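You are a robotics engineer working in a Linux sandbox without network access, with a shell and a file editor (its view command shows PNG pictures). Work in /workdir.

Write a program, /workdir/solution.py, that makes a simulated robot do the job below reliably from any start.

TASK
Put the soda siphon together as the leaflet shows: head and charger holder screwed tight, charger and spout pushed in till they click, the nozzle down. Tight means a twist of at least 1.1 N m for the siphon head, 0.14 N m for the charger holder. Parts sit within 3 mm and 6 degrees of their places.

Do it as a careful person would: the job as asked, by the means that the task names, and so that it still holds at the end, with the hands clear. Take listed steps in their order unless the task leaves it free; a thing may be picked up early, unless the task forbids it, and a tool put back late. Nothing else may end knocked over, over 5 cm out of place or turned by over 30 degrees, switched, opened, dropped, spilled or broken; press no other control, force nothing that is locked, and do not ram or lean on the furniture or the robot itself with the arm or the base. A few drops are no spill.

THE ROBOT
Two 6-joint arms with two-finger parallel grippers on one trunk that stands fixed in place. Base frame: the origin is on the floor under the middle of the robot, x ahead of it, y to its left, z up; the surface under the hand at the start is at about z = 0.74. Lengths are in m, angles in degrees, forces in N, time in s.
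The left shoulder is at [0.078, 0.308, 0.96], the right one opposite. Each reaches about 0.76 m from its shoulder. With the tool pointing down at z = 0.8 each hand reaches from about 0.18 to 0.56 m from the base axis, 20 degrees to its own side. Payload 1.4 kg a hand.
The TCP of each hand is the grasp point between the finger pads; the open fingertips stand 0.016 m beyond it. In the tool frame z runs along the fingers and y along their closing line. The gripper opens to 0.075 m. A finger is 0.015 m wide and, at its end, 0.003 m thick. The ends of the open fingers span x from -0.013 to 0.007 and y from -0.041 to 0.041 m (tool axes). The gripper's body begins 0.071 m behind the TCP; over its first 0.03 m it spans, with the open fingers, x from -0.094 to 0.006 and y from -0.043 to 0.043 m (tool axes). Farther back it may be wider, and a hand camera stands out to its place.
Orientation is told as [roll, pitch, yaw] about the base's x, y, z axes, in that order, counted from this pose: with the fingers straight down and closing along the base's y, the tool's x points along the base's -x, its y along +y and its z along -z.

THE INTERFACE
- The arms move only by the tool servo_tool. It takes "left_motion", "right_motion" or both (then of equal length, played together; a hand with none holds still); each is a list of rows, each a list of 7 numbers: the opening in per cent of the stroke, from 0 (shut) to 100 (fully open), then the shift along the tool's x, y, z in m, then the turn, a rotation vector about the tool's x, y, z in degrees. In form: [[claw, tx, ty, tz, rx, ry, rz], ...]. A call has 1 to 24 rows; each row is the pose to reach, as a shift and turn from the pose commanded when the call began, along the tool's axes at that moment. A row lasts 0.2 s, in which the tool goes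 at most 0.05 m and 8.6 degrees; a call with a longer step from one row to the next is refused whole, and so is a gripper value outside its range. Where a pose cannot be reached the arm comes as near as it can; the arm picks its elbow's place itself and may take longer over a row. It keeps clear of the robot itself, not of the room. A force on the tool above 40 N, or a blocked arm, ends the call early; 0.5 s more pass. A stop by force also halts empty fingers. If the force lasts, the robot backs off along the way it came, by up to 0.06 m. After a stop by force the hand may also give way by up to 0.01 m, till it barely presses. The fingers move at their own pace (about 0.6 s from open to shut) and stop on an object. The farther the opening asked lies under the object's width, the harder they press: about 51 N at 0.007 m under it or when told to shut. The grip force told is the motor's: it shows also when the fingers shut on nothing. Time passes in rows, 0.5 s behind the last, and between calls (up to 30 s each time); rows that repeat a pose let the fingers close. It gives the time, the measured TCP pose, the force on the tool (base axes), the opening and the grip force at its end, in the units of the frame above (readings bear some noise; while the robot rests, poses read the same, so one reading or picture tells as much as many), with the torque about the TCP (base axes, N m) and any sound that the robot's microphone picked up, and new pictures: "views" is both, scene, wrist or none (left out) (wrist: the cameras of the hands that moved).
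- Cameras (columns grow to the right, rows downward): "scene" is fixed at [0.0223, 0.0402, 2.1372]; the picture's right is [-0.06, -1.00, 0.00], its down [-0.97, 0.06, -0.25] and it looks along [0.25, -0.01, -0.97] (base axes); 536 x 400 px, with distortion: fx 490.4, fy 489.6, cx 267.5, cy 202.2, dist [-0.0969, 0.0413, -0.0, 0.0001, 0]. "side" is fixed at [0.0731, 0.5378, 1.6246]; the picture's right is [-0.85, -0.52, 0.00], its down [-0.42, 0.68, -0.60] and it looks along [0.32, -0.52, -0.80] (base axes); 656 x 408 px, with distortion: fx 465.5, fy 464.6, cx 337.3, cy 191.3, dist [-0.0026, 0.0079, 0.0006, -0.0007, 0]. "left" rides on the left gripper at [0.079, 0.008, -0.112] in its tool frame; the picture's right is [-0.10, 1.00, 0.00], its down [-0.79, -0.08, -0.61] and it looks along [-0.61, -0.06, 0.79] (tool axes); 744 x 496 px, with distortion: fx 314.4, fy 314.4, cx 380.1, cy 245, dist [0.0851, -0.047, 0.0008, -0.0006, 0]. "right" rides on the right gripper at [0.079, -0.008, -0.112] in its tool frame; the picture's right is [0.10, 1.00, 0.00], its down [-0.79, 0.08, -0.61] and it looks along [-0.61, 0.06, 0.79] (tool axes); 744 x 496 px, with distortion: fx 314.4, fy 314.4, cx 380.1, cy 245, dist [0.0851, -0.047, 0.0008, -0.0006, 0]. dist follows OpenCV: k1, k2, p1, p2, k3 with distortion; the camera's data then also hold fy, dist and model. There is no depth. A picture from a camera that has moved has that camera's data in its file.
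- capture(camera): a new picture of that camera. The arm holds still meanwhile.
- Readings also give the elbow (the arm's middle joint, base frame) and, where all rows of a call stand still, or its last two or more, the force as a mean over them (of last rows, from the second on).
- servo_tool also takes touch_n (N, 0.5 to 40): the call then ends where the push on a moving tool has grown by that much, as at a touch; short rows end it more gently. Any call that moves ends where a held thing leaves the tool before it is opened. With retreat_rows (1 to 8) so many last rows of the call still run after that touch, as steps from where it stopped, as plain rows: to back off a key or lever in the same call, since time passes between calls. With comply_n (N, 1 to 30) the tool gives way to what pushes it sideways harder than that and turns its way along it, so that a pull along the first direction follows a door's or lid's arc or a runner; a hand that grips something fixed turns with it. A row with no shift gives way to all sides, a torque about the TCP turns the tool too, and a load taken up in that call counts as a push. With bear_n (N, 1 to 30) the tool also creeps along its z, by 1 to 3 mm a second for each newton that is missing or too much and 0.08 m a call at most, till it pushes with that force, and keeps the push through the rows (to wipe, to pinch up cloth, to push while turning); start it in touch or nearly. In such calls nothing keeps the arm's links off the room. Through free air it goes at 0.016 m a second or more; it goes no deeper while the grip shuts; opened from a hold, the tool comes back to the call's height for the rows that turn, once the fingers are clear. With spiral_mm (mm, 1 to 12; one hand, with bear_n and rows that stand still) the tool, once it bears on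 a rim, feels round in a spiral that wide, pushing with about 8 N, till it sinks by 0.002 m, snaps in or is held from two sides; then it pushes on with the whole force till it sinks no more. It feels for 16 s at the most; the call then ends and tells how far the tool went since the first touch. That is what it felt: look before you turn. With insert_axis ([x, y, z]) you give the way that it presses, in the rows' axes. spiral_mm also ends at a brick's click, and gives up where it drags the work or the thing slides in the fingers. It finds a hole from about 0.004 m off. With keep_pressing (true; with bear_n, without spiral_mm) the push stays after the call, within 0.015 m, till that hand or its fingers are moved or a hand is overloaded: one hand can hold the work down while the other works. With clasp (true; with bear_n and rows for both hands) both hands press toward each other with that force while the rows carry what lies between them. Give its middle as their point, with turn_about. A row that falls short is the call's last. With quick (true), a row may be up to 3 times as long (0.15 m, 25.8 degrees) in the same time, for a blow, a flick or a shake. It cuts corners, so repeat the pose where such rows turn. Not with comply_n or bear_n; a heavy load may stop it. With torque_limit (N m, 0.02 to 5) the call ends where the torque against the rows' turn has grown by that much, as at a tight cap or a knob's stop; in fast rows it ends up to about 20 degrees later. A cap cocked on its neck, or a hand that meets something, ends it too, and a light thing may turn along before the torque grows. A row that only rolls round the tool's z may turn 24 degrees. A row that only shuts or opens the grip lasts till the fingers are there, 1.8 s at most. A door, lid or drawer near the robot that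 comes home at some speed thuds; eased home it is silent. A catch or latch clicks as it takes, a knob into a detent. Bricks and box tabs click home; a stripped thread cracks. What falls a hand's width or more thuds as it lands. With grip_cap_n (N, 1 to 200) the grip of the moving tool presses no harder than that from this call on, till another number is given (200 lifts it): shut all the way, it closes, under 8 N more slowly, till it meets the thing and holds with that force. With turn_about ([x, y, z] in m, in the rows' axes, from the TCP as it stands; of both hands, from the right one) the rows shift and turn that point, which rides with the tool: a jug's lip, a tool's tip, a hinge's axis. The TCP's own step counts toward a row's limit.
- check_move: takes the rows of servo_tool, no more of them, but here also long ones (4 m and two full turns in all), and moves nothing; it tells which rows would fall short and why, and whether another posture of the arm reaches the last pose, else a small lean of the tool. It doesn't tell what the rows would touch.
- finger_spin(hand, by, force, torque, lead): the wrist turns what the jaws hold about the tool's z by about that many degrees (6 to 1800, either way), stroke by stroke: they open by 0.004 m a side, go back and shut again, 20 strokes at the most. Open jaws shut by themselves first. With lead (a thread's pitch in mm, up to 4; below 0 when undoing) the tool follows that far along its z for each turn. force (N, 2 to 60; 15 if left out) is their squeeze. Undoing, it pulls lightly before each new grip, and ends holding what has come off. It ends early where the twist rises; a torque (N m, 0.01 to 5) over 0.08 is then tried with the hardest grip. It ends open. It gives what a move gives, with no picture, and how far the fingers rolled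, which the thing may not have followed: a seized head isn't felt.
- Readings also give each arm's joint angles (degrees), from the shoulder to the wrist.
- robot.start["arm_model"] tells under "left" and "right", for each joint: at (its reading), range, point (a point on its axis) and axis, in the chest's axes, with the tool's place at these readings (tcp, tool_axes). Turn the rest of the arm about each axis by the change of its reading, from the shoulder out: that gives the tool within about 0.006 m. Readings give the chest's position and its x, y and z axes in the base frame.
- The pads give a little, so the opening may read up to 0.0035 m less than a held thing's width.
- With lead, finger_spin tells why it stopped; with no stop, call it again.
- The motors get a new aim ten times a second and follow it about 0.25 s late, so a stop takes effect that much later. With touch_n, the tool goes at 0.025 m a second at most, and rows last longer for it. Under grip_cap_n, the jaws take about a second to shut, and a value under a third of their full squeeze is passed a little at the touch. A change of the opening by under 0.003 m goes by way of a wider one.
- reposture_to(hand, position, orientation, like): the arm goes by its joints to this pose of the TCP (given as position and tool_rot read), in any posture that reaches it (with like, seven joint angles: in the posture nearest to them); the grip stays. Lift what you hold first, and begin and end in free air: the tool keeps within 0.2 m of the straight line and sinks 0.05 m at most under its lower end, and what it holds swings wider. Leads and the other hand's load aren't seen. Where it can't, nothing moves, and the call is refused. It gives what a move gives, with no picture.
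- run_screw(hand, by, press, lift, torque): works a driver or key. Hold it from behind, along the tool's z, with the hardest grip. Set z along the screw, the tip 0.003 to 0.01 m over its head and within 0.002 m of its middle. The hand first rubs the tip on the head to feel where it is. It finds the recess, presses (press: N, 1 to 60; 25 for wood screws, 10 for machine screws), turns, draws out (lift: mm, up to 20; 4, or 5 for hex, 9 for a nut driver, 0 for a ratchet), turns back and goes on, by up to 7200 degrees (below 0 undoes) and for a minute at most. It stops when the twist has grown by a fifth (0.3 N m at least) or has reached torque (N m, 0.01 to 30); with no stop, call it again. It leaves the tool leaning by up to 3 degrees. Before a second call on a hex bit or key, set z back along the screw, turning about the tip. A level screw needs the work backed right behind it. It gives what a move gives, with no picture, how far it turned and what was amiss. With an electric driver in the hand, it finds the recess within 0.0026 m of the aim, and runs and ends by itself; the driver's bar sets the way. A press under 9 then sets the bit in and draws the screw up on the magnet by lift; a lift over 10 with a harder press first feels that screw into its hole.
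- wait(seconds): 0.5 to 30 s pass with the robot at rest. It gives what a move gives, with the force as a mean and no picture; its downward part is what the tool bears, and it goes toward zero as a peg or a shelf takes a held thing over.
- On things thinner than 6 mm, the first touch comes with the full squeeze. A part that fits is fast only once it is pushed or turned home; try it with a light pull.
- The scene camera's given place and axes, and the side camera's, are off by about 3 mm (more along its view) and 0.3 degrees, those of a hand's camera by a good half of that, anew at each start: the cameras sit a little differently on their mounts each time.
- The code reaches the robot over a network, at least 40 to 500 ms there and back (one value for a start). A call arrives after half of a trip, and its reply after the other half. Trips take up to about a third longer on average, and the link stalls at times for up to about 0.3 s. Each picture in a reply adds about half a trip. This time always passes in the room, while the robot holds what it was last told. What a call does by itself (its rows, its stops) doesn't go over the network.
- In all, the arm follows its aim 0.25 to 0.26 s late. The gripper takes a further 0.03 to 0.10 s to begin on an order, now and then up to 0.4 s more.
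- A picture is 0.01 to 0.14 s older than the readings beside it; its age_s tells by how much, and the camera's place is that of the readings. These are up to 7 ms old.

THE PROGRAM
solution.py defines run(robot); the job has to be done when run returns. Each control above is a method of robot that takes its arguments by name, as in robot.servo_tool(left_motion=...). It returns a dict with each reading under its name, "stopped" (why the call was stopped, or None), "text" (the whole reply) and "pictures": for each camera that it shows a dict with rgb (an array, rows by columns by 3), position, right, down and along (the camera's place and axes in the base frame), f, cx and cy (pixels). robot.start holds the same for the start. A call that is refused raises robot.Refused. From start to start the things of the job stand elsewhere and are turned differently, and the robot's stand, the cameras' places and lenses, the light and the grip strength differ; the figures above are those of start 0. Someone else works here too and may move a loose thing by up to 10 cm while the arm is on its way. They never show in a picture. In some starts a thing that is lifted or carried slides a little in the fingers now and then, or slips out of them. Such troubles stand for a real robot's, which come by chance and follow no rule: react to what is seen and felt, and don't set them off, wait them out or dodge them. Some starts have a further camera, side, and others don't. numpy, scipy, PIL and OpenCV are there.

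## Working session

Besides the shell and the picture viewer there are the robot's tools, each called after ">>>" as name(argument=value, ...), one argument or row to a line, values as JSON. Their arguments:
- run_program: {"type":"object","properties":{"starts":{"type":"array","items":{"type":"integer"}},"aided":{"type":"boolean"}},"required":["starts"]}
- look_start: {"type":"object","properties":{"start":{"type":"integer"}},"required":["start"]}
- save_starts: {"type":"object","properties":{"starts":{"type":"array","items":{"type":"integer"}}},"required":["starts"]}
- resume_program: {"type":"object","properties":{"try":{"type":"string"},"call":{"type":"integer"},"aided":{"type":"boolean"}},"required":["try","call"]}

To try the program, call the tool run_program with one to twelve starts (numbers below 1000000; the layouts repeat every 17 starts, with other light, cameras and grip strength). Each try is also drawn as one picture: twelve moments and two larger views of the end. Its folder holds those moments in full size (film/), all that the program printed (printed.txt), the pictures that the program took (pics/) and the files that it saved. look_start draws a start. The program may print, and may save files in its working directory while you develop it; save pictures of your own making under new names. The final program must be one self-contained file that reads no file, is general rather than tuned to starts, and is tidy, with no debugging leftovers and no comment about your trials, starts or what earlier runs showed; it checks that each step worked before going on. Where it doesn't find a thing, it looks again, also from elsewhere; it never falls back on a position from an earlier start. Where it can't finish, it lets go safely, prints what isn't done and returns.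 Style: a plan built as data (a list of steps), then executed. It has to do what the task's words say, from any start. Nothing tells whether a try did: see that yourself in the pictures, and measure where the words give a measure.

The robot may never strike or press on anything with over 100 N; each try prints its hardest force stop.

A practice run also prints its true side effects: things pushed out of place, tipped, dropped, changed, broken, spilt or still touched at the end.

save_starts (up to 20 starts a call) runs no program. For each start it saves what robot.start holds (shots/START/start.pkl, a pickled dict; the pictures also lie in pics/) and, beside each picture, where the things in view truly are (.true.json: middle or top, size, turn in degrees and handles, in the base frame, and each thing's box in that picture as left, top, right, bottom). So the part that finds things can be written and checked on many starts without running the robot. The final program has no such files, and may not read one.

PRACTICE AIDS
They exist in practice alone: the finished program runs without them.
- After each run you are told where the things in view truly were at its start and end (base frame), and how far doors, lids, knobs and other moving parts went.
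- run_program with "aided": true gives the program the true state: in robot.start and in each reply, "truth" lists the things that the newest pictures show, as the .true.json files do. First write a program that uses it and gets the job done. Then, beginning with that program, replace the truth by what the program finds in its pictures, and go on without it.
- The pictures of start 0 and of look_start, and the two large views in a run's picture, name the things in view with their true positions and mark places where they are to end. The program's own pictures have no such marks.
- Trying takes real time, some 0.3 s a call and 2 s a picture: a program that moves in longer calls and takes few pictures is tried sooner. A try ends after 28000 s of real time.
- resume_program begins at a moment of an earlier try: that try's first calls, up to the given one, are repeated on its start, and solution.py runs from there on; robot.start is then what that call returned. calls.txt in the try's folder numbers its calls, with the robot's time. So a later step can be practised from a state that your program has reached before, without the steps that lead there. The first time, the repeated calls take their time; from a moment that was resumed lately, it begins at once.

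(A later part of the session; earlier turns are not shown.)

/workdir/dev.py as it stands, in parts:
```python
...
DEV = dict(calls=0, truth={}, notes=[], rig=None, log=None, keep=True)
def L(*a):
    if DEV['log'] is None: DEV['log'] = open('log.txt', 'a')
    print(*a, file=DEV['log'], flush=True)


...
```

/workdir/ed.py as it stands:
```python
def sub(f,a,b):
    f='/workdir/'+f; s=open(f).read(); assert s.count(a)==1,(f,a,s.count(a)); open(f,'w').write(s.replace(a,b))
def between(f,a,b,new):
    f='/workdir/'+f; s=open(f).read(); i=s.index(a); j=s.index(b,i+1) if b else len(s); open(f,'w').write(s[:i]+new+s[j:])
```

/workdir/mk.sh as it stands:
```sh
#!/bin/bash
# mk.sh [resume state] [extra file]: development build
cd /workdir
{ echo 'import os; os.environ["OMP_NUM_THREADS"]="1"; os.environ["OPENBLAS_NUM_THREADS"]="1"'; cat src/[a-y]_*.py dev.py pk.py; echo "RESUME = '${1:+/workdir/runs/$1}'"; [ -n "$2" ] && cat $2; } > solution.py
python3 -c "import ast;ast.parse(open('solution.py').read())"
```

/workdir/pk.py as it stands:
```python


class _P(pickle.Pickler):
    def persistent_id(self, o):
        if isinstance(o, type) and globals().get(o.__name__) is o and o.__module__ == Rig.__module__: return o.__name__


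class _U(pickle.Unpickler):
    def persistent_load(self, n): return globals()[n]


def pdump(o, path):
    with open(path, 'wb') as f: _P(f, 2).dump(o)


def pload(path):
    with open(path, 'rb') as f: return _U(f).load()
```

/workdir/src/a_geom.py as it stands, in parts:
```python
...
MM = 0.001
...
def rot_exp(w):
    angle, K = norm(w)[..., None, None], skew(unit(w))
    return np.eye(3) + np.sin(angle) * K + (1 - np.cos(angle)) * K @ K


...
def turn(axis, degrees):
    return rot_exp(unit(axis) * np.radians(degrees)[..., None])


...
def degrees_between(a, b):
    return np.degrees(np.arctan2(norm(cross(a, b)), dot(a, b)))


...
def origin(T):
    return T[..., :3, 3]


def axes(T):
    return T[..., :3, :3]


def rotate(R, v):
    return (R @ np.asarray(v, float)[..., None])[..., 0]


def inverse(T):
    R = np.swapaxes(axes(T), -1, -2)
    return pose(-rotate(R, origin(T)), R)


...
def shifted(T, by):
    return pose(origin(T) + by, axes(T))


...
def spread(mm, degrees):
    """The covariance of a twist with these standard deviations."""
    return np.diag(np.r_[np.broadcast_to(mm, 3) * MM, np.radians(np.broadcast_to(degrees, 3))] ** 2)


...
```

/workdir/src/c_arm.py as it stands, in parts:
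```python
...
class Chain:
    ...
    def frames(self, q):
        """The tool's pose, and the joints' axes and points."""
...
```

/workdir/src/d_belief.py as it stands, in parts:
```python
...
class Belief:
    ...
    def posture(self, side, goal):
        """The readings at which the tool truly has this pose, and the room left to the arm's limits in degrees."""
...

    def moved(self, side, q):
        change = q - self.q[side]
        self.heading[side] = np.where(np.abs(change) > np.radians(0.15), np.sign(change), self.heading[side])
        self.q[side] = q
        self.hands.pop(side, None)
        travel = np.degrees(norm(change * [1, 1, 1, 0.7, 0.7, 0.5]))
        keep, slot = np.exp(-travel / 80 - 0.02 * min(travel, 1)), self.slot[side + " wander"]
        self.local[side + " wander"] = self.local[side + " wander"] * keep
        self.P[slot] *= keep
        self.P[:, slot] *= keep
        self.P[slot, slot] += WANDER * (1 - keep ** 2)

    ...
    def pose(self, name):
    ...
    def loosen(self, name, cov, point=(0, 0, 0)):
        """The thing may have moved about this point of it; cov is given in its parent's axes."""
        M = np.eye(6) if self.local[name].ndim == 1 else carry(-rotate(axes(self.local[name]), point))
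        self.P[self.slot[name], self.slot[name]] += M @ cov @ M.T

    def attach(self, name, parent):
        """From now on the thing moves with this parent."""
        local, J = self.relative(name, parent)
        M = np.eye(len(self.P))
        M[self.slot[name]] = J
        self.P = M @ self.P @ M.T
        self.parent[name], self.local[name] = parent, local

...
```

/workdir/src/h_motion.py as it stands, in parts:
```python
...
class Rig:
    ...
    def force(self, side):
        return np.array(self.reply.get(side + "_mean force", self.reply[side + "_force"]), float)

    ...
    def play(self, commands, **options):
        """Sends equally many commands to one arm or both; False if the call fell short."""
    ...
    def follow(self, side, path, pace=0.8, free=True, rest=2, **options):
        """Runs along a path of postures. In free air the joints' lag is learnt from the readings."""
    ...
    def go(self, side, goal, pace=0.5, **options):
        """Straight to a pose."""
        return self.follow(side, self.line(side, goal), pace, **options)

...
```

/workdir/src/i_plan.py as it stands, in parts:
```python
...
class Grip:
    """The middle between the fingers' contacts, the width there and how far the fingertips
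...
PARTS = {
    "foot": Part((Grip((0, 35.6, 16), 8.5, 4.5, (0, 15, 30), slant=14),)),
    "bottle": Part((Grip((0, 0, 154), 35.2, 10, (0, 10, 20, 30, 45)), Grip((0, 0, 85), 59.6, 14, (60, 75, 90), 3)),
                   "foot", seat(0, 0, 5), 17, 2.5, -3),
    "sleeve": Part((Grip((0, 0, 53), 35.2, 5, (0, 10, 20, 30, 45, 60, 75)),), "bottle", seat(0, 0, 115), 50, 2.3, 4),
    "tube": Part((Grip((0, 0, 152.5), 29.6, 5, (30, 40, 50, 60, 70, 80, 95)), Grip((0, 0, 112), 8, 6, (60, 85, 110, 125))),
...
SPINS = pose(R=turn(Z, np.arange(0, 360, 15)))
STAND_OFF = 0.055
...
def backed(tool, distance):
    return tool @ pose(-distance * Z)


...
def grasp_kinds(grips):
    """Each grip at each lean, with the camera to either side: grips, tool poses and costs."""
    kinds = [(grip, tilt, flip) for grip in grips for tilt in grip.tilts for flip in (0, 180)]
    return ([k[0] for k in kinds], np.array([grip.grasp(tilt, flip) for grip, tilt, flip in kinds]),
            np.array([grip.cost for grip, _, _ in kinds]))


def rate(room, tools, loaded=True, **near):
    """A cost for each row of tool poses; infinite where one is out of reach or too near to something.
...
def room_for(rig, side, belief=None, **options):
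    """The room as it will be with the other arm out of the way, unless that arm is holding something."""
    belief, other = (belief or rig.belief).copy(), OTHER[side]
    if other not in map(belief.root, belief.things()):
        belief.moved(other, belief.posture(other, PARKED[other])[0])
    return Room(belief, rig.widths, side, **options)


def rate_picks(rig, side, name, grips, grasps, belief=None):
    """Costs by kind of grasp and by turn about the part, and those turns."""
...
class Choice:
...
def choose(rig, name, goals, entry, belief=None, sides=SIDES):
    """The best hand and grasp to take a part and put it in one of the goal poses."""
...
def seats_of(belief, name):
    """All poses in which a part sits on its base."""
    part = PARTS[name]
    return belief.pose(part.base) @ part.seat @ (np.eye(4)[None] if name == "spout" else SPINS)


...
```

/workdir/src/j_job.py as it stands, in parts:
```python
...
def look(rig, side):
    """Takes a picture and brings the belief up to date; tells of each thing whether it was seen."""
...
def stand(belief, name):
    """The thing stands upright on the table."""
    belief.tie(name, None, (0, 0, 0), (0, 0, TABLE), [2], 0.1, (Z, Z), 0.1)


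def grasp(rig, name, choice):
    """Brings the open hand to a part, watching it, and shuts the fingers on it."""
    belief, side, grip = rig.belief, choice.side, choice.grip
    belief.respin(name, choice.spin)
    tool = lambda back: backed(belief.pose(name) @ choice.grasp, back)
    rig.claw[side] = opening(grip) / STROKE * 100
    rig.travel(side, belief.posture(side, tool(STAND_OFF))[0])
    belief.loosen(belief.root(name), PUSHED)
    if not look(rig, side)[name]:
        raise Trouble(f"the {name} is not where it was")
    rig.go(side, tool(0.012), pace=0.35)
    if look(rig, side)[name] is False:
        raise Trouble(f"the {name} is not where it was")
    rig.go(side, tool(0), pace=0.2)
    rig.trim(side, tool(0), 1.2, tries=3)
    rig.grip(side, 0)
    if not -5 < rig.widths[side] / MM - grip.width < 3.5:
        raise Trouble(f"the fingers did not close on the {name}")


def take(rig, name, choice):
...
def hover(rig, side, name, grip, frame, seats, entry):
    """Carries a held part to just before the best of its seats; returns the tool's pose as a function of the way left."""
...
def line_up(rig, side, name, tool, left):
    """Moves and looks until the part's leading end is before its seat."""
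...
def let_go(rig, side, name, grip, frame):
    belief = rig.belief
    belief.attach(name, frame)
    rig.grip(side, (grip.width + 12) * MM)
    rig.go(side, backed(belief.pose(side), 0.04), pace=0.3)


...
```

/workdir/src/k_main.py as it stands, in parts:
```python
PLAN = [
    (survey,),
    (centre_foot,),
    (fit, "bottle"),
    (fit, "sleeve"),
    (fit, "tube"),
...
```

View /workdir/start0/pics/000_scene.png

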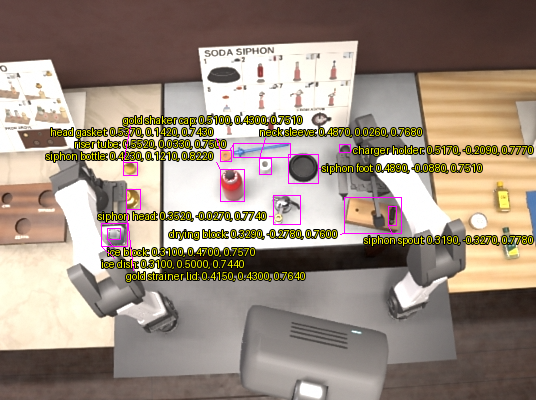

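```bash
cd /workdir; python3 - <<'E'
from ed import *
sub('src/d_belief.py','''    def moved(self, side, q):''','''    def eased(self, side, goal):
        """The same pose of the tool, leaning by up to 20 degrees where the wrist cannot bend that far."""
        chain, q = self.chains[side], self.posture(side, goal)[0]
        excess = np.clip(q[..., 3] - np.clip(q[..., 3], *(chain.limits[3] + np.radians([8, -8]))), -0.35, 0.35)
        return pose(origin(goal), rot_exp(-chain.frames(q)[1][..., 3, :] * excess[..., None]) @ axes(goal))

    def moved(self, side, q):''')
sub('src/j_job.py','belief.posture(side, tool(STAND_OFF))[0])','belief.posture(side, belief.eased(side, tool(STAND_OFF)))[0])')
sub('src/j_job.py','rig.go(side, tool(0.012), pace=0.35)','rig.go(side, belief.eased(side, tool(0.012)), pace=0.35)')
E
cat > x2.py <<'E'

BODY = Grip((0, 0, 95), 59.6, 18, (76, 80, 84))
def steady(rig, side):
    grips, grasps, _ = grasp_kinds([BODY])
    cost, spins = rate_picks(rig, side, "bottle", grips, grasps)
    kind, spin = np.unravel_index(cost.argmin(), cost.shape)
    L('steady', cost.min(), kind)
    grasp(rig, "bottle", Choice(cost.min(), side, BODY, grasps[kind], spins[spin]))
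    rig.belief.attach("foot", side)
    rig.belief.loosen("foot", spread(1.5, 1))
    look(rig, side)

def stroke(rig, side, n, step=30):
    belief = rig.belief
    grip = PARTS['head'].grips[0]
    gs = [grip.grasp(15, 0), grip.grasp(-15, 180)]
    q, room = belief.posture(side, np.array([belief.pose('head') @ g for g in gs]))
    L('rolls', np.degrees(q[:, 5]), room)
    g = gs[np.argmin(np.where(room > 1, q[:, 5], 9))]
    grasp(rig, 'head', Choice(0, side, grip, g, np.eye(4)))
    T0 = belief.pose('head')
    belief.attach('head', side)
    axis = pose(origin(T0) * [1, 1, 1])
    hand = belief.pose(side)
    for a in range(step, 211, step):
        goals = axis @ pose(-(2 + a / 100) * MM * Z, turn(Z, -np.linspace(a - step, a, 4)[1:])) @ inverse(axis) @ hand
        path, room = belief.posture(side, goals)
        if room.min() < 2: break
        ok = rig.follow(side, path, 0.8, free=False, torque_limit=1.0)
        L('   a', a, 'q', np.degrees(belief.q[side]), 'lag', np.degrees(rig.drives[side].command - belief.q[side]), 'LT', rig.reply['left_ft_torque'], 'Lp', origin(belief.pose('left')) * 1000, [(t['yaw'], t['foot_top_z'][0], t['tilt']) for t in (DEV['truth']['head'], DEV['truth']['bottle'])])
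        if not ok: break
    belief.attach('head', 'bottle')
    belief.loosen('head', spread(1, (1, 1, 4)))
    rig.grip(side, 0.06)
    rig.go(side, belief.eased(side, backed(belief.pose(side), 0.035)), pace=0.3)
    look(rig, side)

PLAN += [(park, 'right'), (steady, 'left')] + [(stroke, 'right', i) for i in range(6)]
E
grep "== step" runs/016_start9/log.txt; tail -5 runs/016_start9/calls.txt; ./mk.sh 016_start9/state9.pkl x2.py
```

```text
== step 7 park ['right'] after call 250 real 0s cpu 1
== step 8 steady ['left'] after call 251 real 3s cpu 1
== step 9 stroke ['right', 0] after call 261 real 19s cpu 2
260 396.7 s servo_tool
261 396.9 s capture
262 400.7 s servo_tool
263 401.5 s servo_tool
264 402.4 s servo_tool
```

>>> resume_program(
  try="016_start9",
  call=261,
  aided=true,
)

```text
start 9: the program ran to its end; ended at 601 s after 103 calls; force stops 0; side effects: siphon bottle is still touched; picture: runs/017_start9/film.png
truly, at the start (base frame, m): siphon foot middle [0.353, -0.092, 0.751], turned -178.0 degrees; siphon bottle middle [0.427, 0.233, 0.822], turned 85.0 degrees; neck sleeve middle [0.356, 0.059, 0.768], turned 2.0 degrees; riser tube middle [0.474, 0.074, 0.75], turned 96.0 degrees; head gasket middle [0.452, 0.011, 0.743], turned -97.0 degrees; siphon head middle [0.501, -0.13, 0.774], turned -139.0 degrees; siphon spout middle [0.392, -0.32, 0.778], turned -90.0 degrees; soda charger middle [0.494, -0.406, 0.772], turned 161.0 degrees; charger holder middle [0.327, -0.415, 0.777], turned 116.0 degrees; ice block middle [0.31, 0.47, 0.757], turned -96.0 degrees; drying block middle [0.39, -0.27, 0.76], turned -90.0 degrees; gold strainer lid middle [0.415, 0.43, 0.764], turned -90.0 degrees; ice dish middle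 [0.31, 0.5, 0.744], turned -90.0 degrees; ice block middle [0.31, 0.53, 0.757], turned -82.0 degrees; gold shaker tin middle [0.415, 0.535, 0.795], turned -90.0 degrees; gold shaker cap middle [0.51, 0.43, 0.751], turned -90.0 degrees
truly, at the end (base frame, m): siphon foot middle [0.297, -0.055, 0.751], turned -77.0 degrees; siphon bottle middle [0.297, -0.055, 0.827], turned 28.0 degrees; siphon head middle [0.307, -0.033, 0.932], turned 31.0 degrees; siphon spout middle [0.392, -0.32, 0.778], turned -90.0 degrees; soda charger middle [0.494, -0.406, 0.772], turned 161.0 degrees; charger holder middle [0.327, -0.415, 0.777], turned 116.0 degrees; drying block middle [0.39, -0.27, 0.76], turned -90.0 degrees; leaflet middle [0.694, -0.07, 0.873], turned -90.0 degrees
```

```bash
cd /workdir; grep "   a \|rolls\|== \|Trouble\|LOOK\| n[5-9] .*torque" runs/017_start9/log.txt | sed 's/  */ /g; s/{.torque_limit.: 1.0}//' | cut -c1-230 | grep -v "LOOK" | head -100
```

```text
== step 9 stroke ['right', 0] after call 261 real 0s cpu 1
rolls [-67.3 112.6] [15.5 -0. ]
 #270 413s servo r n8 p[309.4 -43.8 966.7] F[4.6 2.6 2.5] T[0.09, -0.1, 0.19] w34.8/58  
 a 30 q [ 43.9 14.7 90.7 64.9 80.8 -40.2] lag [ 0.3 -1. 0.7 -1.2 0.8 1.6] LT [-0.11, 0.07, -0.1] Lp [308.9 -42.8 841. ] [(-12.0, 0.907, 0), (30.0, 0.745, 0)]
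 #271 416s servo r n9 p[307.7 -44. 966.1] F[3.1 2.4 0.7] T[-0.02, -0.09, 0.23] w34.8/58  
 a 60 q [ 44.4 13.3 92.8 61.1 88.9 -10.5] lag [ 0.2 -1. 0.7 -1.1 0.8 1.5] LT [0.04, 0.02, -0.12] Lp [308.6 -43.2 841.1] [(-42.0, 0.906, 0), (30.0, 0.745, 0)]
 #272 418s servo r n9 p[306.3 -43.1 966.1] F[-2.9 -4.1 0. ] T[-0.11, 0.02, 0.22] w34.8/58  
 a 90 q [45. 13.3 92.7 62.2 97.4 18.8] lag [ 0.2 1.1 -0.9 -0.1 0.8 1.6] LT [0.36, -0.1, -0.12] Lp [308.6 -43.3 841. ] [(-72.0, 0.906, 0), (30.0, 0.745, 0)]
 #273 421s servo r n9 p[306.7 -41.3 966.5] F[-4.4 -6. -2.5] T[-0.03, -0.01, 0.19] w34.8/58  
 a 120 q [ 45.5 15.5 89.5 68.8 104.1 49.1] lag [ 0.2 0.8 -0.4 -0.4 0.7 1.7] LT [0.1, -0.02, -0.19] Lp [308.8 -43.3 841.1] [(-102.0, 0.906, 0), (30.0, 0.745, 0)]
 #274 423s servo r n9 p[307.2 -39.8 966. ] F[-3.3 -4.6 -1.8] T[-0.08, 0.03, 0.19] w34.8/58  
 a 150 q [ 45.9 18.6 85.4 78.1 107.2 80.2] lag [ 0.2 0.8 -0.4 -0.2 0.6 1.8] LT [0.27, -0.03, -0.13] Lp [308.7 -43.2 841.1] [(-132.0, 0.906, 0), (29.0, 0.745, 0)]
== step 10 stroke ['right', 1] after call 277 real 74s cpu 3
rolls [ 80.7 -99.6] [10. 7.6]
 #286 446s servo r n8 p[309.1 -42. 965.1] F[5. 3.1 2.5] T[0.14, -0.11, 0.2] w34.9/58  
 a 30 q [ 45.1 17.7 86.8 72.8 78.1 -69.6] lag [ 0.3 -1.2 0.9 -0.8 0.4 1.6] LT [0.02, 0.02, -0.13] Lp [308.2 -43.1 840.6] [(-161.0, 0.905, 0), (29.0, 0.745, 0)]
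 #287 448s servo r n8 p[308.4 -42.5 964.8] F[4.8 3.7 2.5] T[-0.09, 0.15, 0.2] w34.9/58  
 a 60 q [ 44.8 16.1 89.2 66.3 83. -39.7] lag [ 0.1 -1. 0.7 -0.6 0.6 1.6] LT [0.26, -0.05, -0.13] Lp [308. -43.2 840.6] [(169.0, 0.905, 0), (29.0, 0.745, 0)]
 #288 450s servo r n8 p[307.8 -42.3 964.5] F[3.6 3.2 1.6] T[0.01, 0.06, 0.23] w34.9/58  
 a 90 q [ 44.8 15.6 90. 63.7 90.1 -10.3] lag [-0.4 -0.9 0.7 -0.8 0.4 1.4] LT [0.05, -0.02, -0.13] Lp [307.9 -43.2 840.6] [(139.0, 0.905, 0), (29.0, 0.745, 0)]
 #289 452s servo r n8 p[308. -42.9 964.7] F[-4.9 -4. 0.1] T[-0.09, 0.02, 0.21] w34.9/58  
 a 120 q [44.5 15.9 89.7 65. 97. 18.2] lag [-0.4 1.1 -0.9 0.2 0.6 1.9] LT [0.21, -0.05, -0.12] Lp [307.8 -43.4 840.5] [(110.0, 0.905, 0), (29.0, 0.745, 0)]
 #290 455s servo r n9 p[308.6 -42.2 964.6] F[-4.5 -3.9 0.1] T[-0.07, -0.01, 0.2] w34.9/58  
 a 150 q [ 44.4 17.4 87.5 70.6 102.6 48.1] lag [-0.5 1. -0.5 0. 0.6 1.7] LT [0.27, -0.06, -0.15] Lp [308. -43.3 840.6] [(79.0, 0.904, 0), (29.0, 0.745, 0)]
 #291 457s servo r n8 p[308.8 -43.1 964.4] F[-5.2 -4.1 0. ] T[0.17, -0.15, 0.18] w34.9/58  
 a 180 q [ 44. 19. 85.2 78.2 104.9 78.7] lag [-0.4 1.2 -0.8 0.2 0.8 1.6] LT [-0.1, 0.12, -0.14] Lp [308. -43.7 840.6] [(49.0, 0.904, 0), (29.0, 0.745, 0)]
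 #292 459s servo r n8 p[308.5 -43.1 964. ] F[-4.3 -5.3 -0.4] T[-0.04, -0.12, 0.2] w34.9/58  
 a 210 q [ 44.4 21. 82.6 86.3 103.5 109.6] lag [ 0.1 1.1 -0.6 0.1 -0.4 1.6] LT [0.08, 0.06, -0.09] Lp [308.1 -43.6 840.6] [(19.0, 0.904, 0), (29.0, 0.745, 0)]
== step 11 stroke ['right', 2] after call 295 real 160s cpu 5
rolls [-69.8 110.4] [15.8 1.5]
 #304 482s servo r n8 p[308.4 -45. 965.1] F[3.6 1.8 1.7] T[0.09, -0.07, 0.21] w34.8/58  
 a 30 q [ 44.2 14.9 90.8 65.2 81.6 -40.6] lag [ 0.3 -0.9 0.9 -1.2 0.7 1.6] LT [-0.17, 0.17, -0.15] Lp [308. -44.3 841.2] [(-10.0, 0.904, 0), (29.0, 0.745, 0)]
 #305 484s servo r n8 p[307.1 -44.9 964.9] F[4.8 3.4 3.3] T[-0.07, 0.05, 0.18] w34.8/59  
 a 60 q [ 44.6 13.6 92.6 61.6 89.2 -11.2] lag [ 0.3 -0.6 0.8 -1. 0.6 1.6] LT [0.13, -0.08, -0.12] Lp [307.8 -44.4 841.2] [(-40.0, 0.903, 0), (29.0, 0.745, 0)]
 #306 486s servo r n8 p[306.4 -44.4 965.3] F[-4.4 -5.2 0.3] T[0.02, -0.12, 0.23] w34.8/58  
 a 90 q [44.9 14.1 92. 63.2 97.2 18. ] lag [ 0.3 0.9 -0.5 0.3 0.6 1.7] LT [0.05, -0.01, -0.15] Lp [307.8 -44.4 841.2] [(-70.0, 0.903, 0), (29.0, 0.745, 0)]
 #307 488s servo r n8 p[306. -43.1 964.8] F[-3.2 -4.9 -0.1] T[-0.1, 0.04, 0.19] w34.8/58  
 a 120 q [ 45.3 15.7 89.6 68.9 103.6 48.1] lag [ 0.2 1. -0.5 0.4 0.5 1.7] LT [0.28, -0.04, -0.1] Lp [307.8 -44.4 841.2] [(-100.0, 0.903, 0), (29.0, 0.745, 0)]
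 #308 491s servo r n8 p[306.5 -41.9 964.5] F[-3.4 -5.7 -0.3] T[0.04, -0.03, 0.19] w34.8/58  
 a 150 q [ 45.5 18.5 85.8 77.9 106.5 79.3] lag [ 0.2 0.8 -0.3 0.2 0.4 1.5] LT [0.13, 0.0, -0.09] Lp [307.8 -44.5 841.2] [(-130.0, 0.903, 0), (29.0, 0.745, 0)]
== step 12 stroke ['right', 3] after call 311 real 227s cpu 6
rolls [ 79.5 -101. ] [10. 6.9]
 #321 514s servo r n8 p[308.1 -44.7 961.5] F[4.8 4.3 3.5] T[0.06, 0.12, 0.24] w35.1/58  
 a 30 q [ 44.5 18.1 87.1 73.2 77.5 -70.7] lag [-0.1 -1.1 1.1 -1.3 0.2 1.6] LT [0.09, -0.02, -0.13] Lp [307.2 -44.5 841.2] [(-159.0, 0.902, 0), (29.0, 0.745, 0)]
 #322 517s servo r n9 p[307.2 -45.7 961.5] F[3.9 4.7 3.4] T[-0.01, 0.0, 0.22] w35.1/58  
 a 60 q [ 44.1 15.8 90.3 66. 81.8 -40.6] lag [-0.3 -0.9 0.8 -1.1 0.6 1.6] LT [-0.13, 0.09, -0.13] Lp [307.2 -44.5 841.2] [(171.0, 0.902, 0), (29.0, 0.745, 0)]
 #323 519s servo r n8 p[306.4 -45.5 961.2] F[3.4 3.9 2.7] T[0.02, -0.04, 0.19] w35.1/58  
 a 90 q [ 44. 14.7 92. 62.4 88.5 -11.4] lag [-0.5 -0.8 0.7 -1.1 0.6 1.6] LT [-0.07, 0.07, -0.09] Lp [307.3 -44.5 841.2] [(141.0, 0.902, 0), (29.0, 0.745, 0)]
 #324 522s servo r n9 p[306.3 -45. 961. ] F[-4.2 -2.6 -0.1] T[-0.15, -0.01, 0.21] w35.1/58  
 a 120 q [44. 14.7 92.1 63.2 95.8 17.8] lag [-0.6 0.7 -0.3 0.1 0.7 1.5] LT [0.32, -0.12, -0.16] Lp [307.3 -44.6 841. ] [(111.0, 0.902, 0), (29.0, 0.745, 0)]
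 #325 524s servo r n8 p[306.2 -45. 961.4] F[-3.8 -4. -0.2] T[0.1, -0.18, 0.19] w35.1/58  
 a 150 q [ 44.3 15.3 91.1 67.6 101.9 47.5] lag [ 0. 1.1 -0.5 0.5 0.7 1.7] LT [-0.17, 0.1, -0.13] Lp [307.3 -44.8 841.3] [(81.0, 0.901, 0), (29.0, 0.745, 0)]
 #326 526s servo r n8 p[306. -43.3 960.8] F[-3.4 -4.2 -0.2] T[-0.23, 0.11, 0.17] w35.1/58  
 a 180 q [ 44.7 17.3 88.4 75.3 105. 78.2] lag [ 0.2 1.1 -0.5 0.6 0.7 1.8] LT [0.3, -0.09, -0.13] Lp [307.3 -44.7 841.2] [(51.0, 0.901, 0), (29.0, 0.745, 0)]
 #327 528s servo r n9 p[305.9 -43.1 960.7] F[-3.5 -4.2 0. ] T[-0.19, 0.03, 0.23] w35.1/57  
 a 210 q [ 45. 19.5 85.5 83.7 104.2 109.2] lag [ 0.2 1.1 -0.5 0.5 -0.5 2. ] LT [0.23, -0.13, -0.12] Lp [307.3 -44.8 841.1] [(21.0, 0.901, 0), (29.0, 0.745, 0)]
== step 13 stroke ['right', 4] after call 330 real 319s cpu 7
rolls [-71.9 108.5] [16.4 3.2]
 #339 551s servo r n8 p[307.2 -44.4 961.4] F[5. 3.4 3.8] T[0.01, 0.01, 0.21] w34.8/58  
 a 30 q [ 44.5 14.6 92. 64.2 81.3 -42.9] lag [ 0.3 -0.8 0.9 -1.3 0.9 1.8] LT [0.01, 0.02, -0.14] Lp [307. -44.6 841.2] [(-7.0, 0.901, 0), (29.0, 0.745, 0)]
 #340 554s servo r n9 p[306.7 -44.2 960.9] F[5. 3.7 3.9] T[-0.11, 0.16, 0.2] w34.8/57  
 a 60 q [ 44.9 13.6 93.7 60.5 89. -13.2] lag [ 0.3 -0.8 1. -1. 0.9 1.7] LT [0.22, -0.11, -0.1] Lp [307. -44.7 841.2] [(-38.0, 0.901, 0), (29.0, 0.745, 0)]
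 #341 556s servo r n8 p[306.1 -44.5 960.9] F[-2.4 -3.1 0. ] T[-0.16, 0.07, 0.24] w34.8/59  
 a 90 q [45.1 13.6 93.5 61.5 97.1 16. ] lag [ 0.3 1.1 -0.7 0.6 0.8 1.8] LT [0.3, -0.11, -0.19] Lp [306.9 -44.7 841.2] [(-68.0, 0.9, 0), (29.0, 0.745, 0)]
 #342 559s servo r n9 p[305.8 -43.8 961.2] F[-2.6 -4.9 -1.3] T[0.29, -0.16, 0.19] w34.8/58  
 a 120 q [ 45.5 15.4 91. 67.4 103.8 46.1] lag [ 0.2 1.2 -0.7 0.7 0.4 1.7] LT [-0.24, 0.17, -0.17] Lp [306.9 -44.8 841.3] [(-98.0, 0.9, 0), (29.0, 0.745, 0)]
 #343 561s servo r n8 p[306.9 -43. 960.8] F[-3.7 -5.4 -0.7] T[-0.06, 0.06, 0.18] w34.8/58  
 a 150 q [ 45.5 18.5 86.7 76.6 106.8 76.9] lag [ 0.3 0.8 -0.1 0.2 0.3 1.8] LT [0.24, -0.07, -0.14] Lp [307. -44.6 841.2] [(-128.0, 0.9, 0), (29.0, 0.745, 0)]
 #344 563s servo r n8 p[306.8 -44.2 960.5] F[-4.2 -5.4 -1.9] T[-0.05, 0.01, 0.16] w34.8/58  
 a 180 q [ 45.3 21.2 83.2 85.9 105.5 108.1] lag [-0. 0.9 -0.3 -0. -0.8 1.5] LT [0.03, 0.0, -0.12] Lp [306.8 -44.6 841.2] [(-158.0, 0.899, 0), (28.0, 0.745, 0)]
== step 14 stroke ['right', 5] after call 347 real 400s cpu 9
rolls [107.7 -72.9] [ 2.5 15.1]
 #356 585s servo r n8 p[306.3 -44.8 958.6] F[4.2 2.6 3.2] T[0.14, -0.08, 0.24] w35.1/58  
 a 30 q [ 44.5 16.3 90.4 66.2 81.5 -43.9] lag [-0.1 -0.9 1.2 -1.4 0.4 1.8] LT [-0.16, 0.04, -0.14] Lp [306.2 -44.1 840.8] [(174.0, 0.899, 0), (28.0, 0.745, 0)]
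 #357 588s servo r n9 p[305.4 -45.2 958.5] F[3.4 3.8 3.3] T[-0.03, 0.03, 0.23] w35.1/58  
 a 60 q [ 44.3 14.8 92.5 62.1 88. -14.3] lag [-0.3 -0.8 1.1 -1.2 0.5 1.6] LT [0.01, -0.02, -0.12] Lp [306.1 -44.2 840.7] [(144.0, 0.899, 0), (28.0, 0.745, 0)]
 #358 590s servo r n8 p[305.7 -44.7 958.3] F[-3.8 -2.7 -0.5] T[-0.15, -0.01, 0.2] w35.1/58  
 a 90 q [44.2 14.8 92.5 62.5 95.2 14.4] lag [-0.4 0.5 0.1 -0.1 0.6 2. ] LT [0.26, -0.06, -0.1] Lp [306.2 -44.2 840.7] [(114.0, 0.899, 0), (28.0, 0.745, 0)]
 #359 592s servo r n9 p[305.2 -44.4 958.5] F[-3.6 -4.8 -1.8] T[-0.1, 0.01, 0.2] w35.1/58  
 a 120 q [ 44.5 15.4 91.6 66.8 101.5 44.6] lag [ 0. 0.6 -0.1 0.1 0.6 1.5] LT [0.1, -0.05, -0.17] Lp [306.3 -44.4 840.7] [(83.0, 0.898, 0), (28.0, 0.745, 0)]
 #360 595s servo r n8 p[304.5 -43.5 958.2] F[-2.6 -4.1 -0.9] T[-0.2, 0.2, 0.19] w35.1/58  
 a 150 q [ 44.9 16.9 89.4 74. 105. 75.4] lag [ 0.1 1. -0.4 0.4 0.4 1.5] LT [0.35, -0.16, -0.11] Lp [306.1 -44.5 840.7] [(53.0, 0.898, 0), (28.0, 0.745, 0)]
 #361 598s servo r n8 p[303.2 -43.2 958.2] F[-2.2 -5.6 -0.8] T[0.03, -0.08, 1.23] w34.9/58  
 a 180 q [ 45.6 18.9 86.8 81.5 105.6 100.9] lag [-0.3 1.3 -0.7 1.3 -1.7 7.1] LT [0.06, -0.02, -1.11] Lp [305.4 -44.2 841. ] [(31.0, 0.898, 1), (28.0, 0.745, 1)]
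== end after call 364 real 475s
```

View /workdir/runs/017_start9/film.png

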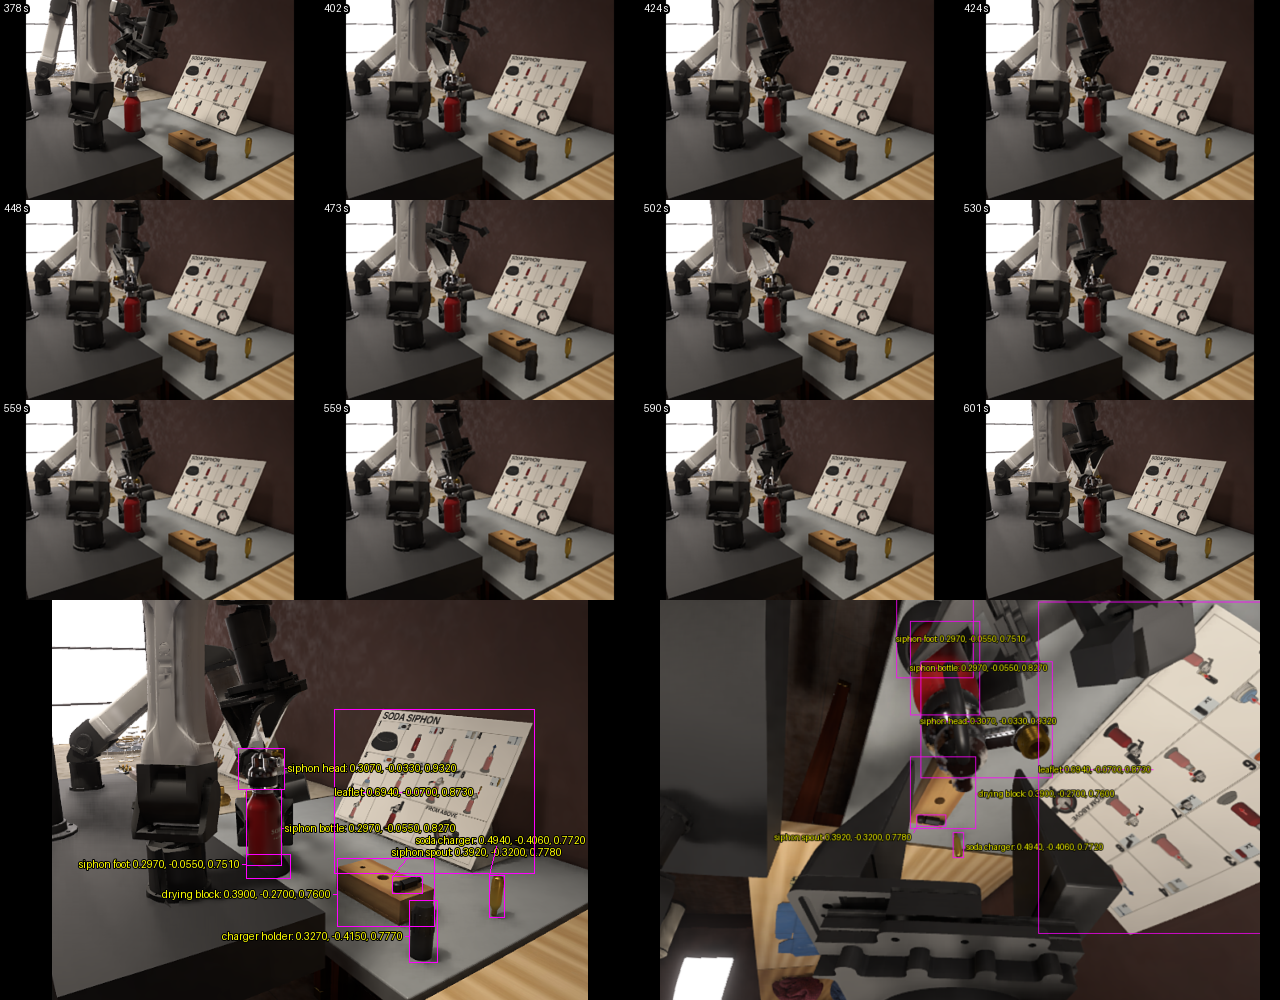

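```bash
cd /workdir
cat x2.py > x3.py; cat >> x3.py <<'E'

def head_grasp(rig, side, most=9):
    belief = rig.belief
    grip = PARTS['head'].grips[0]
    gs = [grip.grasp(15, 0), grip.grasp(-15, 180)]
    q, room = belief.posture(side, np.array([belief.pose('head') @ g for g in gs]))
    g = gs[np.argmin(np.where(room > 1, q[:, 5], 9))]
    grasp(rig, 'head', Choice(0, side, grip, g, np.eye(4)))

def tighten(rig, side, goal):
    belief = rig.belief
    head_grasp(rig, side)
    axis, hand = pose(origin(belief.pose('head'))), belief.pose(side)
    belief.attach('head', side)
    for a in range(40):
        q = belief.posture(side, np.array([axis @ pose(R=turn(Z, -b)) @ inverse(axis) @ hand for b in (2 * a, 2 * a + 2)]))[0]
        rig.play({side: np.array([rig.drives[side].command + q[1] - q[0]] * 3)})
        L('   a', a, 'roll', np.degrees(belief.q[side][5]).round(1), 'lag', np.degrees(rig.drives[side].command - belief.q[side]), rig.reply['right_ft_torque'][2], rig.reply['left_ft_torque'][2], [(t['yaw'], t['tilt']) for t in (DEV['truth']['head'], DEV['truth']['bottle'])], rig.reply.get('sound'))
        if rig.reply['right_ft_torque'][2] > goal: break
    rig.go(side, belief.pose(side), free=False)
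    rig.play({side: np.array([belief.q[side] + rig.drives[side].trail[:, 0] - np.radians([0, 0, 0, 0, 0, 6])] * 3)})
    belief.attach('head', 'bottle')
    belief.loosen('head', spread(1, (1, 1, 6)))
    rig.grip(side, 0.06)
    rig.go(side, belief.eased(side, backed(belief.pose(side), 0.035)), pace=0.3)
    look(rig, side)

def unsteady(rig, side):
    belief = rig.belief
    belief.attach('foot', None)
    rig.grip(side, 0.075)
    belief.loosen('foot', spread(1.5, 1)); stand(belief, 'foot')
    rig.go(side, backed(belief.pose(side), 0.055), pace=0.3)
    look(rig, side)

def swivel(rig, side, yaw):
    belief = rig.belief
    head_grasp(rig, side)
    axis, hand = pose(origin(belief.pose('head'))), belief.pose(side)
    by = (np.degrees(np.arctan2(*belief.pose('head')[1::-1, 0])) - yaw) % 360
    belief.attach('head', side)
    path, room = belief.posture(side, axis @ pose(R=turn(Z, -np.linspace(0, by, 12)[1:])) @ inverse(axis) @ hand)
    L('swivel', by, room.min())
    rig.follow(side, path, 0.8, free=False)
    belief.attach('head', 'bottle')
    belief.loosen('head', spread(1, (1, 1, 4)))
    belief.loosen('foot', spread((1.5, 1.5, .1), .1))
    rig.grip(side, 0.06)
    rig.go(side, belief.eased(side, backed(belief.pose(side), 0.035)), pace=0.3)
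    look(rig, side)

COLLAR = Grip((0, 0, 164), 49.6, 16, (76, 82, 88))
def steady2(rig, side):
    belief = rig.belief
    grips, grasps, _ = grasp_kinds([COLLAR])
    spins = pose(R=turn(Z, np.arange(0, 360, 5)))
    tools = belief.pose('bottle') @ spins @ grasps[:, None]
    cost = rate(room_for(rig, side, width=0.07), np.stack([tools, backed(tools, STAND_OFF)], 2), bottle=0.5, head=0.5)
    L('steady2', cost.min(1), np.degrees(np.arctan2(*tools[0, np.isfinite(cost).any(0)][:, 1::-1, 2].T)))
    kind, spin = np.unravel_index(cost.argmin(), cost.shape)
    grasp(rig, "bottle", Choice(cost.min(), side, COLLAR, grasps[kind], spins[spin]))
    belief.attach("foot", side)
    belief.loosen("foot", spread(1.5, 1))
    look(rig, side)

def watch(*a): pass

def push(rig, name):
    belief, part, side = rig.belief, PARTS[name], 'right'
    choice = choose(rig, name, seats_of(belief, name), part.entry, sides=[side])
    L('choice', choice.cost, degrees_between(choice.grasp[:3, 2], -Z), choice.grasp[:3, 0])
    take(rig, name, choice)
    seats = part.seat @ (np.eye(4)[None] if name == "spout" else SPINS)
    tool = hover(rig, side, name, choice.grip, part.base, seats, part.entry)
    try: line_up(rig, side, name, tool, part.entry + 4)
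    except Trouble: L('not lined up')
    DEV['truth']['tool'] = None
    rig.grip_now, rig.seat_now = choice.grip, inverse(belief.pose(part.base)) @ tool(0)

def push2(rig, name, steps):
    belief, part, side = rig.belief, PARTS[name], 'right'
    way = rotate(axes(belief.pose(name)), part.way)
    hand = belief.pose(side)
    q0 = belief.posture(side, hand)[0]
    rig.go(side, shifted(hand, way * 4 * MM), pace=0.15, free=False)
    for a in range(steps):
        q = belief.posture(side, shifted(hand, np.outer([4 + 2 * a, 6 + 2 * a], way) * MM))[0]
        rig.play({side: np.array([rig.drives[side].command + q[1] - q[0]] * 3)})
        T = inverse(belief.pose(part.base) @ part.seat) @ belief.pose(name)
        L('   a', a, 'to seat', origin(T) * 1000, 'F', (rig.force(side) @ way).round(1), (rig.force('left') @ way).round(1), [(t['centre'], t['tilt']) for t in (DEV['truth'][name], DEV['truth']['head'])], rig.reply.get('sound'))
        if 'click' in rig.reply['text'] or rig.force(side) @ way < -30: break
    look(rig, side); look(rig, 'left')
    L(rig.reply['text'])
    rig.play({side: np.array([belief.q[side] + rig.drives[side].trail[:, 0]] * 3)})
    let_go(rig, side, name, rig.grip_now, part.base)
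    belief.loosen(name, spread(2, 3))
    look(rig, side); look(rig, 'left')

PLAN += [(tighten, 'right', 1.75), (unsteady, 'left'), (swivel, 'right', -100), (park, 'right'), (steady2, 'left'), (push, 'spout'), (push2, 'spout', 18)]
E
./mk.sh 017_start9/state15.pkl x3.py
```

```text
(no output)
```

>>> resume_program(
  try="017_start9",
  call=364,
  aided=true,
)

```text
start 9: the program ran to its end; ended at 661 s after 45 calls; force stops 0; side effects: siphon bottle is still touched; siphon head is still touched; picture: runs/018_start9/film.png
truly, at the start (base frame, m): siphon foot middle [0.353, -0.092, 0.751], turned -178.0 degrees; siphon bottle middle [0.427, 0.233, 0.822], turned 85.0 degrees; neck sleeve middle [0.356, 0.059, 0.768], turned 2.0 degrees; riser tube middle [0.474, 0.074, 0.75], turned 96.0 degrees; head gasket middle [0.452, 0.011, 0.743], turned -97.0 degrees; siphon head middle [0.501, -0.13, 0.774], turned -139.0 degrees; siphon spout middle [0.392, -0.32, 0.778], turned -90.0 degrees; soda charger middle [0.494, -0.406, 0.772], turned 161.0 degrees; charger holder middle [0.327, -0.415, 0.777], turned 116.0 degrees; ice block middle [0.31, 0.47, 0.757], turned -96.0 degrees; drying block middle [0.39, -0.27, 0.76], turned -90.0 degrees; gold strainer lid middle [0.415, 0.43, 0.764], turned -90.0 degrees; ice dish middle [0.31, 0.5, 0.744], turned -90.0 degrees; ice block middle [0.31, 0.53, 0.757], turned -82.0 degrees; gold shaker tin middle [0.415, 0.535, 0.795], turned -90.0 degrees; gold shaker cap middle [0.51, 0.43, 0.751], turned -90.0 degrees
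truly, at the end (base frame, m): siphon foot middle [0.293, -0.054, 0.751], turned -82.0 degrees; siphon bottle middle [0.292, -0.053, 0.828], turned 19.0 degrees; siphon head middle [0.308, -0.034, 0.932], turned 15.0 degrees; siphon spout middle [0.392, -0.32, 0.778], turned -90.0 degrees; soda charger middle [0.494, -0.406, 0.772], turned 161.0 degrees; charger holder middle [0.327, -0.415, 0.777], turned 116.0 degrees; drying block middle [0.39, -0.27, 0.76], turned -90.0 degrees; leaflet middle [0.694, -0.07, 0.873], turned -90.0 degrees
FAILED 15 tighten ['right', 1.75] Refused('row 1 steps farther than a row can; nothing moved')
```

```bash
cd /workdir; grep "   a \|== \|Trouble\|Error\|steady2\|swivel\|choice\|in hand\| on " runs/018_start9/log.txt | grep -v "foot on\|sleeve on\|tube on\|gasket on\|bottle on\|foot in" | sed 's/  */ /g' | cut -c1-200 | head -90
```

```text
== step 15 tighten ['right', 1.75] after call 364 real 0s cpu 1
 a 0 roll -82.3 lag [ 0.4 0.6 1. -1.8 -0.5 2.1] 0.3 -0.22 [(32.0, 0), (28.0, 0)] None
 a 1 roll -82.0 lag [ 0.2 0.7 0.9 -2.1 -0.5 3.8] 0.63 -0.51 [(32.0, 0), (28.0, 0)] None
 a 2 roll -81.6 lag [ 0.1 0.5 1.2 -2.7 -0.5 5.5] 0.96 -0.85 [(32.0, 0), (28.0, 0)] None
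 a 3 roll -80.3 lag [ 0. 0.6 1. -2.6 -0.4 6.3] 1.08 -0.96 [(32.0, 0), (28.0, 0)] None
 a 4 roll -77.9 lag [-0. 0.5 1.2 -2.8 -0.6 5.9] 1.0 -0.94 [(32.0, 0), (28.0, 0)] None
 a 5 roll -75.0 lag [ 0. 0.4 1.3 -2.7 -0.5 5.1] 0.91 -0.74 [(32.0, 0), (28.0, 0)] None
 a 6 roll -70.3 lag [-0. 0.4 1.2 -2.1 -0.4 2.4] 0.39 -0.3 [(32.0, 0), (28.0, 0)] None
 a 7 roll -69.5 lag [ 0. 0.3 1.4 -2.4 -0.2 3.7] 0.58 -0.51 [(32.0, 0), (28.0, 0)] None
 a 8 roll -68.2 lag [ 0. 0.2 1.5 -2.6 -0. 4.5] 0.74 -0.64 [(32.0, 0), (28.0, 0)] None
 a 9 roll -66.9 lag [ 0. 0.4 1.3 -2.5 0.2 5.2] 0.9 -0.79 [(32.0, 0), (28.0, 0)] None
 a 10 roll -65.6 lag [-0.2 0.3 1.5 -2.7 0.2 5.9] 1.08 -0.96 [(32.0, 0), (28.0, 0)] None
 a 11 roll -64.2 lag [-0.2 0.6 1. -2.5 0.3 6.5] 1.15 -1.02 [(31.0, 0), (28.0, 0)] None
 a 12 roll -62.9 lag [-0.2 0.5 1.2 -2.7 0.5 7.3] 1.31 -1.16 [(30.0, 0), (28.0, 0)] None
 a 13 roll -61.5 lag [-0.2 0.4 1.4 -2.9 0.6 7.9] 1.4 -1.25 [(29.0, 0), (28.0, 0)] None
 a 14 roll -59.6 lag [-0.4 0.3 1.5 -3. 0.3 8. ] 1.45 -1.29 [(28.0, 1), (28.0, 0)] None
 a 15 roll -57.8 lag [-0.4 0.7 1. -2.6 0.6 8.3] 1.48 -1.22 [(27.0, 1), (27.0, 1)] None
 a 16 roll -56.0 lag [-0.4 0.6 1.1 -2.6 0.7 8.4] 1.45 -1.3 [(27.0, 1), (27.0, 1)] None
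 a 17 roll -54.5 lag [-0.4 0.4 1.3 -2.8 0.8 8.9] 1.53 -1.34 [(26.0, 1), (26.0, 1)] None
 a 18 roll -51.8 lag [-0.4 0.4 1.4 -2.7 0.9 8.3] 1.42 -1.27 [(25.0, 0), (26.0, 0)] None
 a 19 roll -49.4 lag [-0.4 0.4 1.4 -2.4 0.9 7.8] 1.36 -1.2 [(25.0, 0), (26.0, 0)] None
 a 20 roll -46.0 lag [-0.4 0.4 1.2 -2. 0.7 6.5] 1.13 -1.0 [(25.0, 0), (26.0, 0)] None
 a 21 roll -43.8 lag [-0.3 0.6 1. -1.8 0.7 6.2] 1.08 -0.96 [(25.0, 0), (26.0, 0)] None
 a 22 roll -42.7 lag [-0.2 0.5 1.1 -1.9 0.9 7.1] 1.23 -1.09 [(25.0, 0), (26.0, 0)] None
 a 23 roll -40.9 lag [-0.2 0.6 1. -1.9 0.9 7.3] 1.24 -1.11 [(25.0, 0), (26.0, 0)] None
 a 24 roll -39.7 lag [-0.2 0.6 1.1 -2.1 1.1 8.1] 1.34 -1.2 [(25.0, 0), (26.0, 0)] None
 a 25 roll -38.8 lag [-0.2 1. 0.5 -1.5 1.4 9.2] 1.5 -1.34 [(25.0, 0), (25.0, 0)] None
 a 26 roll -37.3 lag [-0.3 0.9 0.6 -1.6 1.5 9.7] 1.62 -1.24 [(23.0, 0), (25.0, 0)] None
 a 27 roll -35.1 lag [-0.3 0.9 0.7 -1.5 1.5 9.4] 1.63 -1.4 [(21.0, 0), (23.0, 0)] None
 a 28 roll -33.5 lag [-0.3 0.8 0.7 -1.5 1.7 9.7] 1.6 -1.33 [(19.0, 0), (22.0, 0)] None
 a 29 roll -31.6 lag [-0.4 0.8 0.8 -1.4 1.6 9.8] 1.69 -1.4 [(18.0, 1), (20.0, 1)] None
 a 30 roll -29.9 lag [-0.4 0.7 0.9 -1.4 1.8 10.1] 1.72 -1.5 [(16.0, 1), (19.0, 1)] None
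 a 31 roll -28.8 lag [-0.5 0.9 0.6 -1.1 1.9 10.9] 1.84 -1.69 [(15.0, 1), (19.0, 1)] None
 head on right [13.7 0.9 56.1] tilt 164.9 yaw -20 true [0.308, -0.034, 0.932] z[0.897, 0.967] tilt 1 yaw 15.0
```

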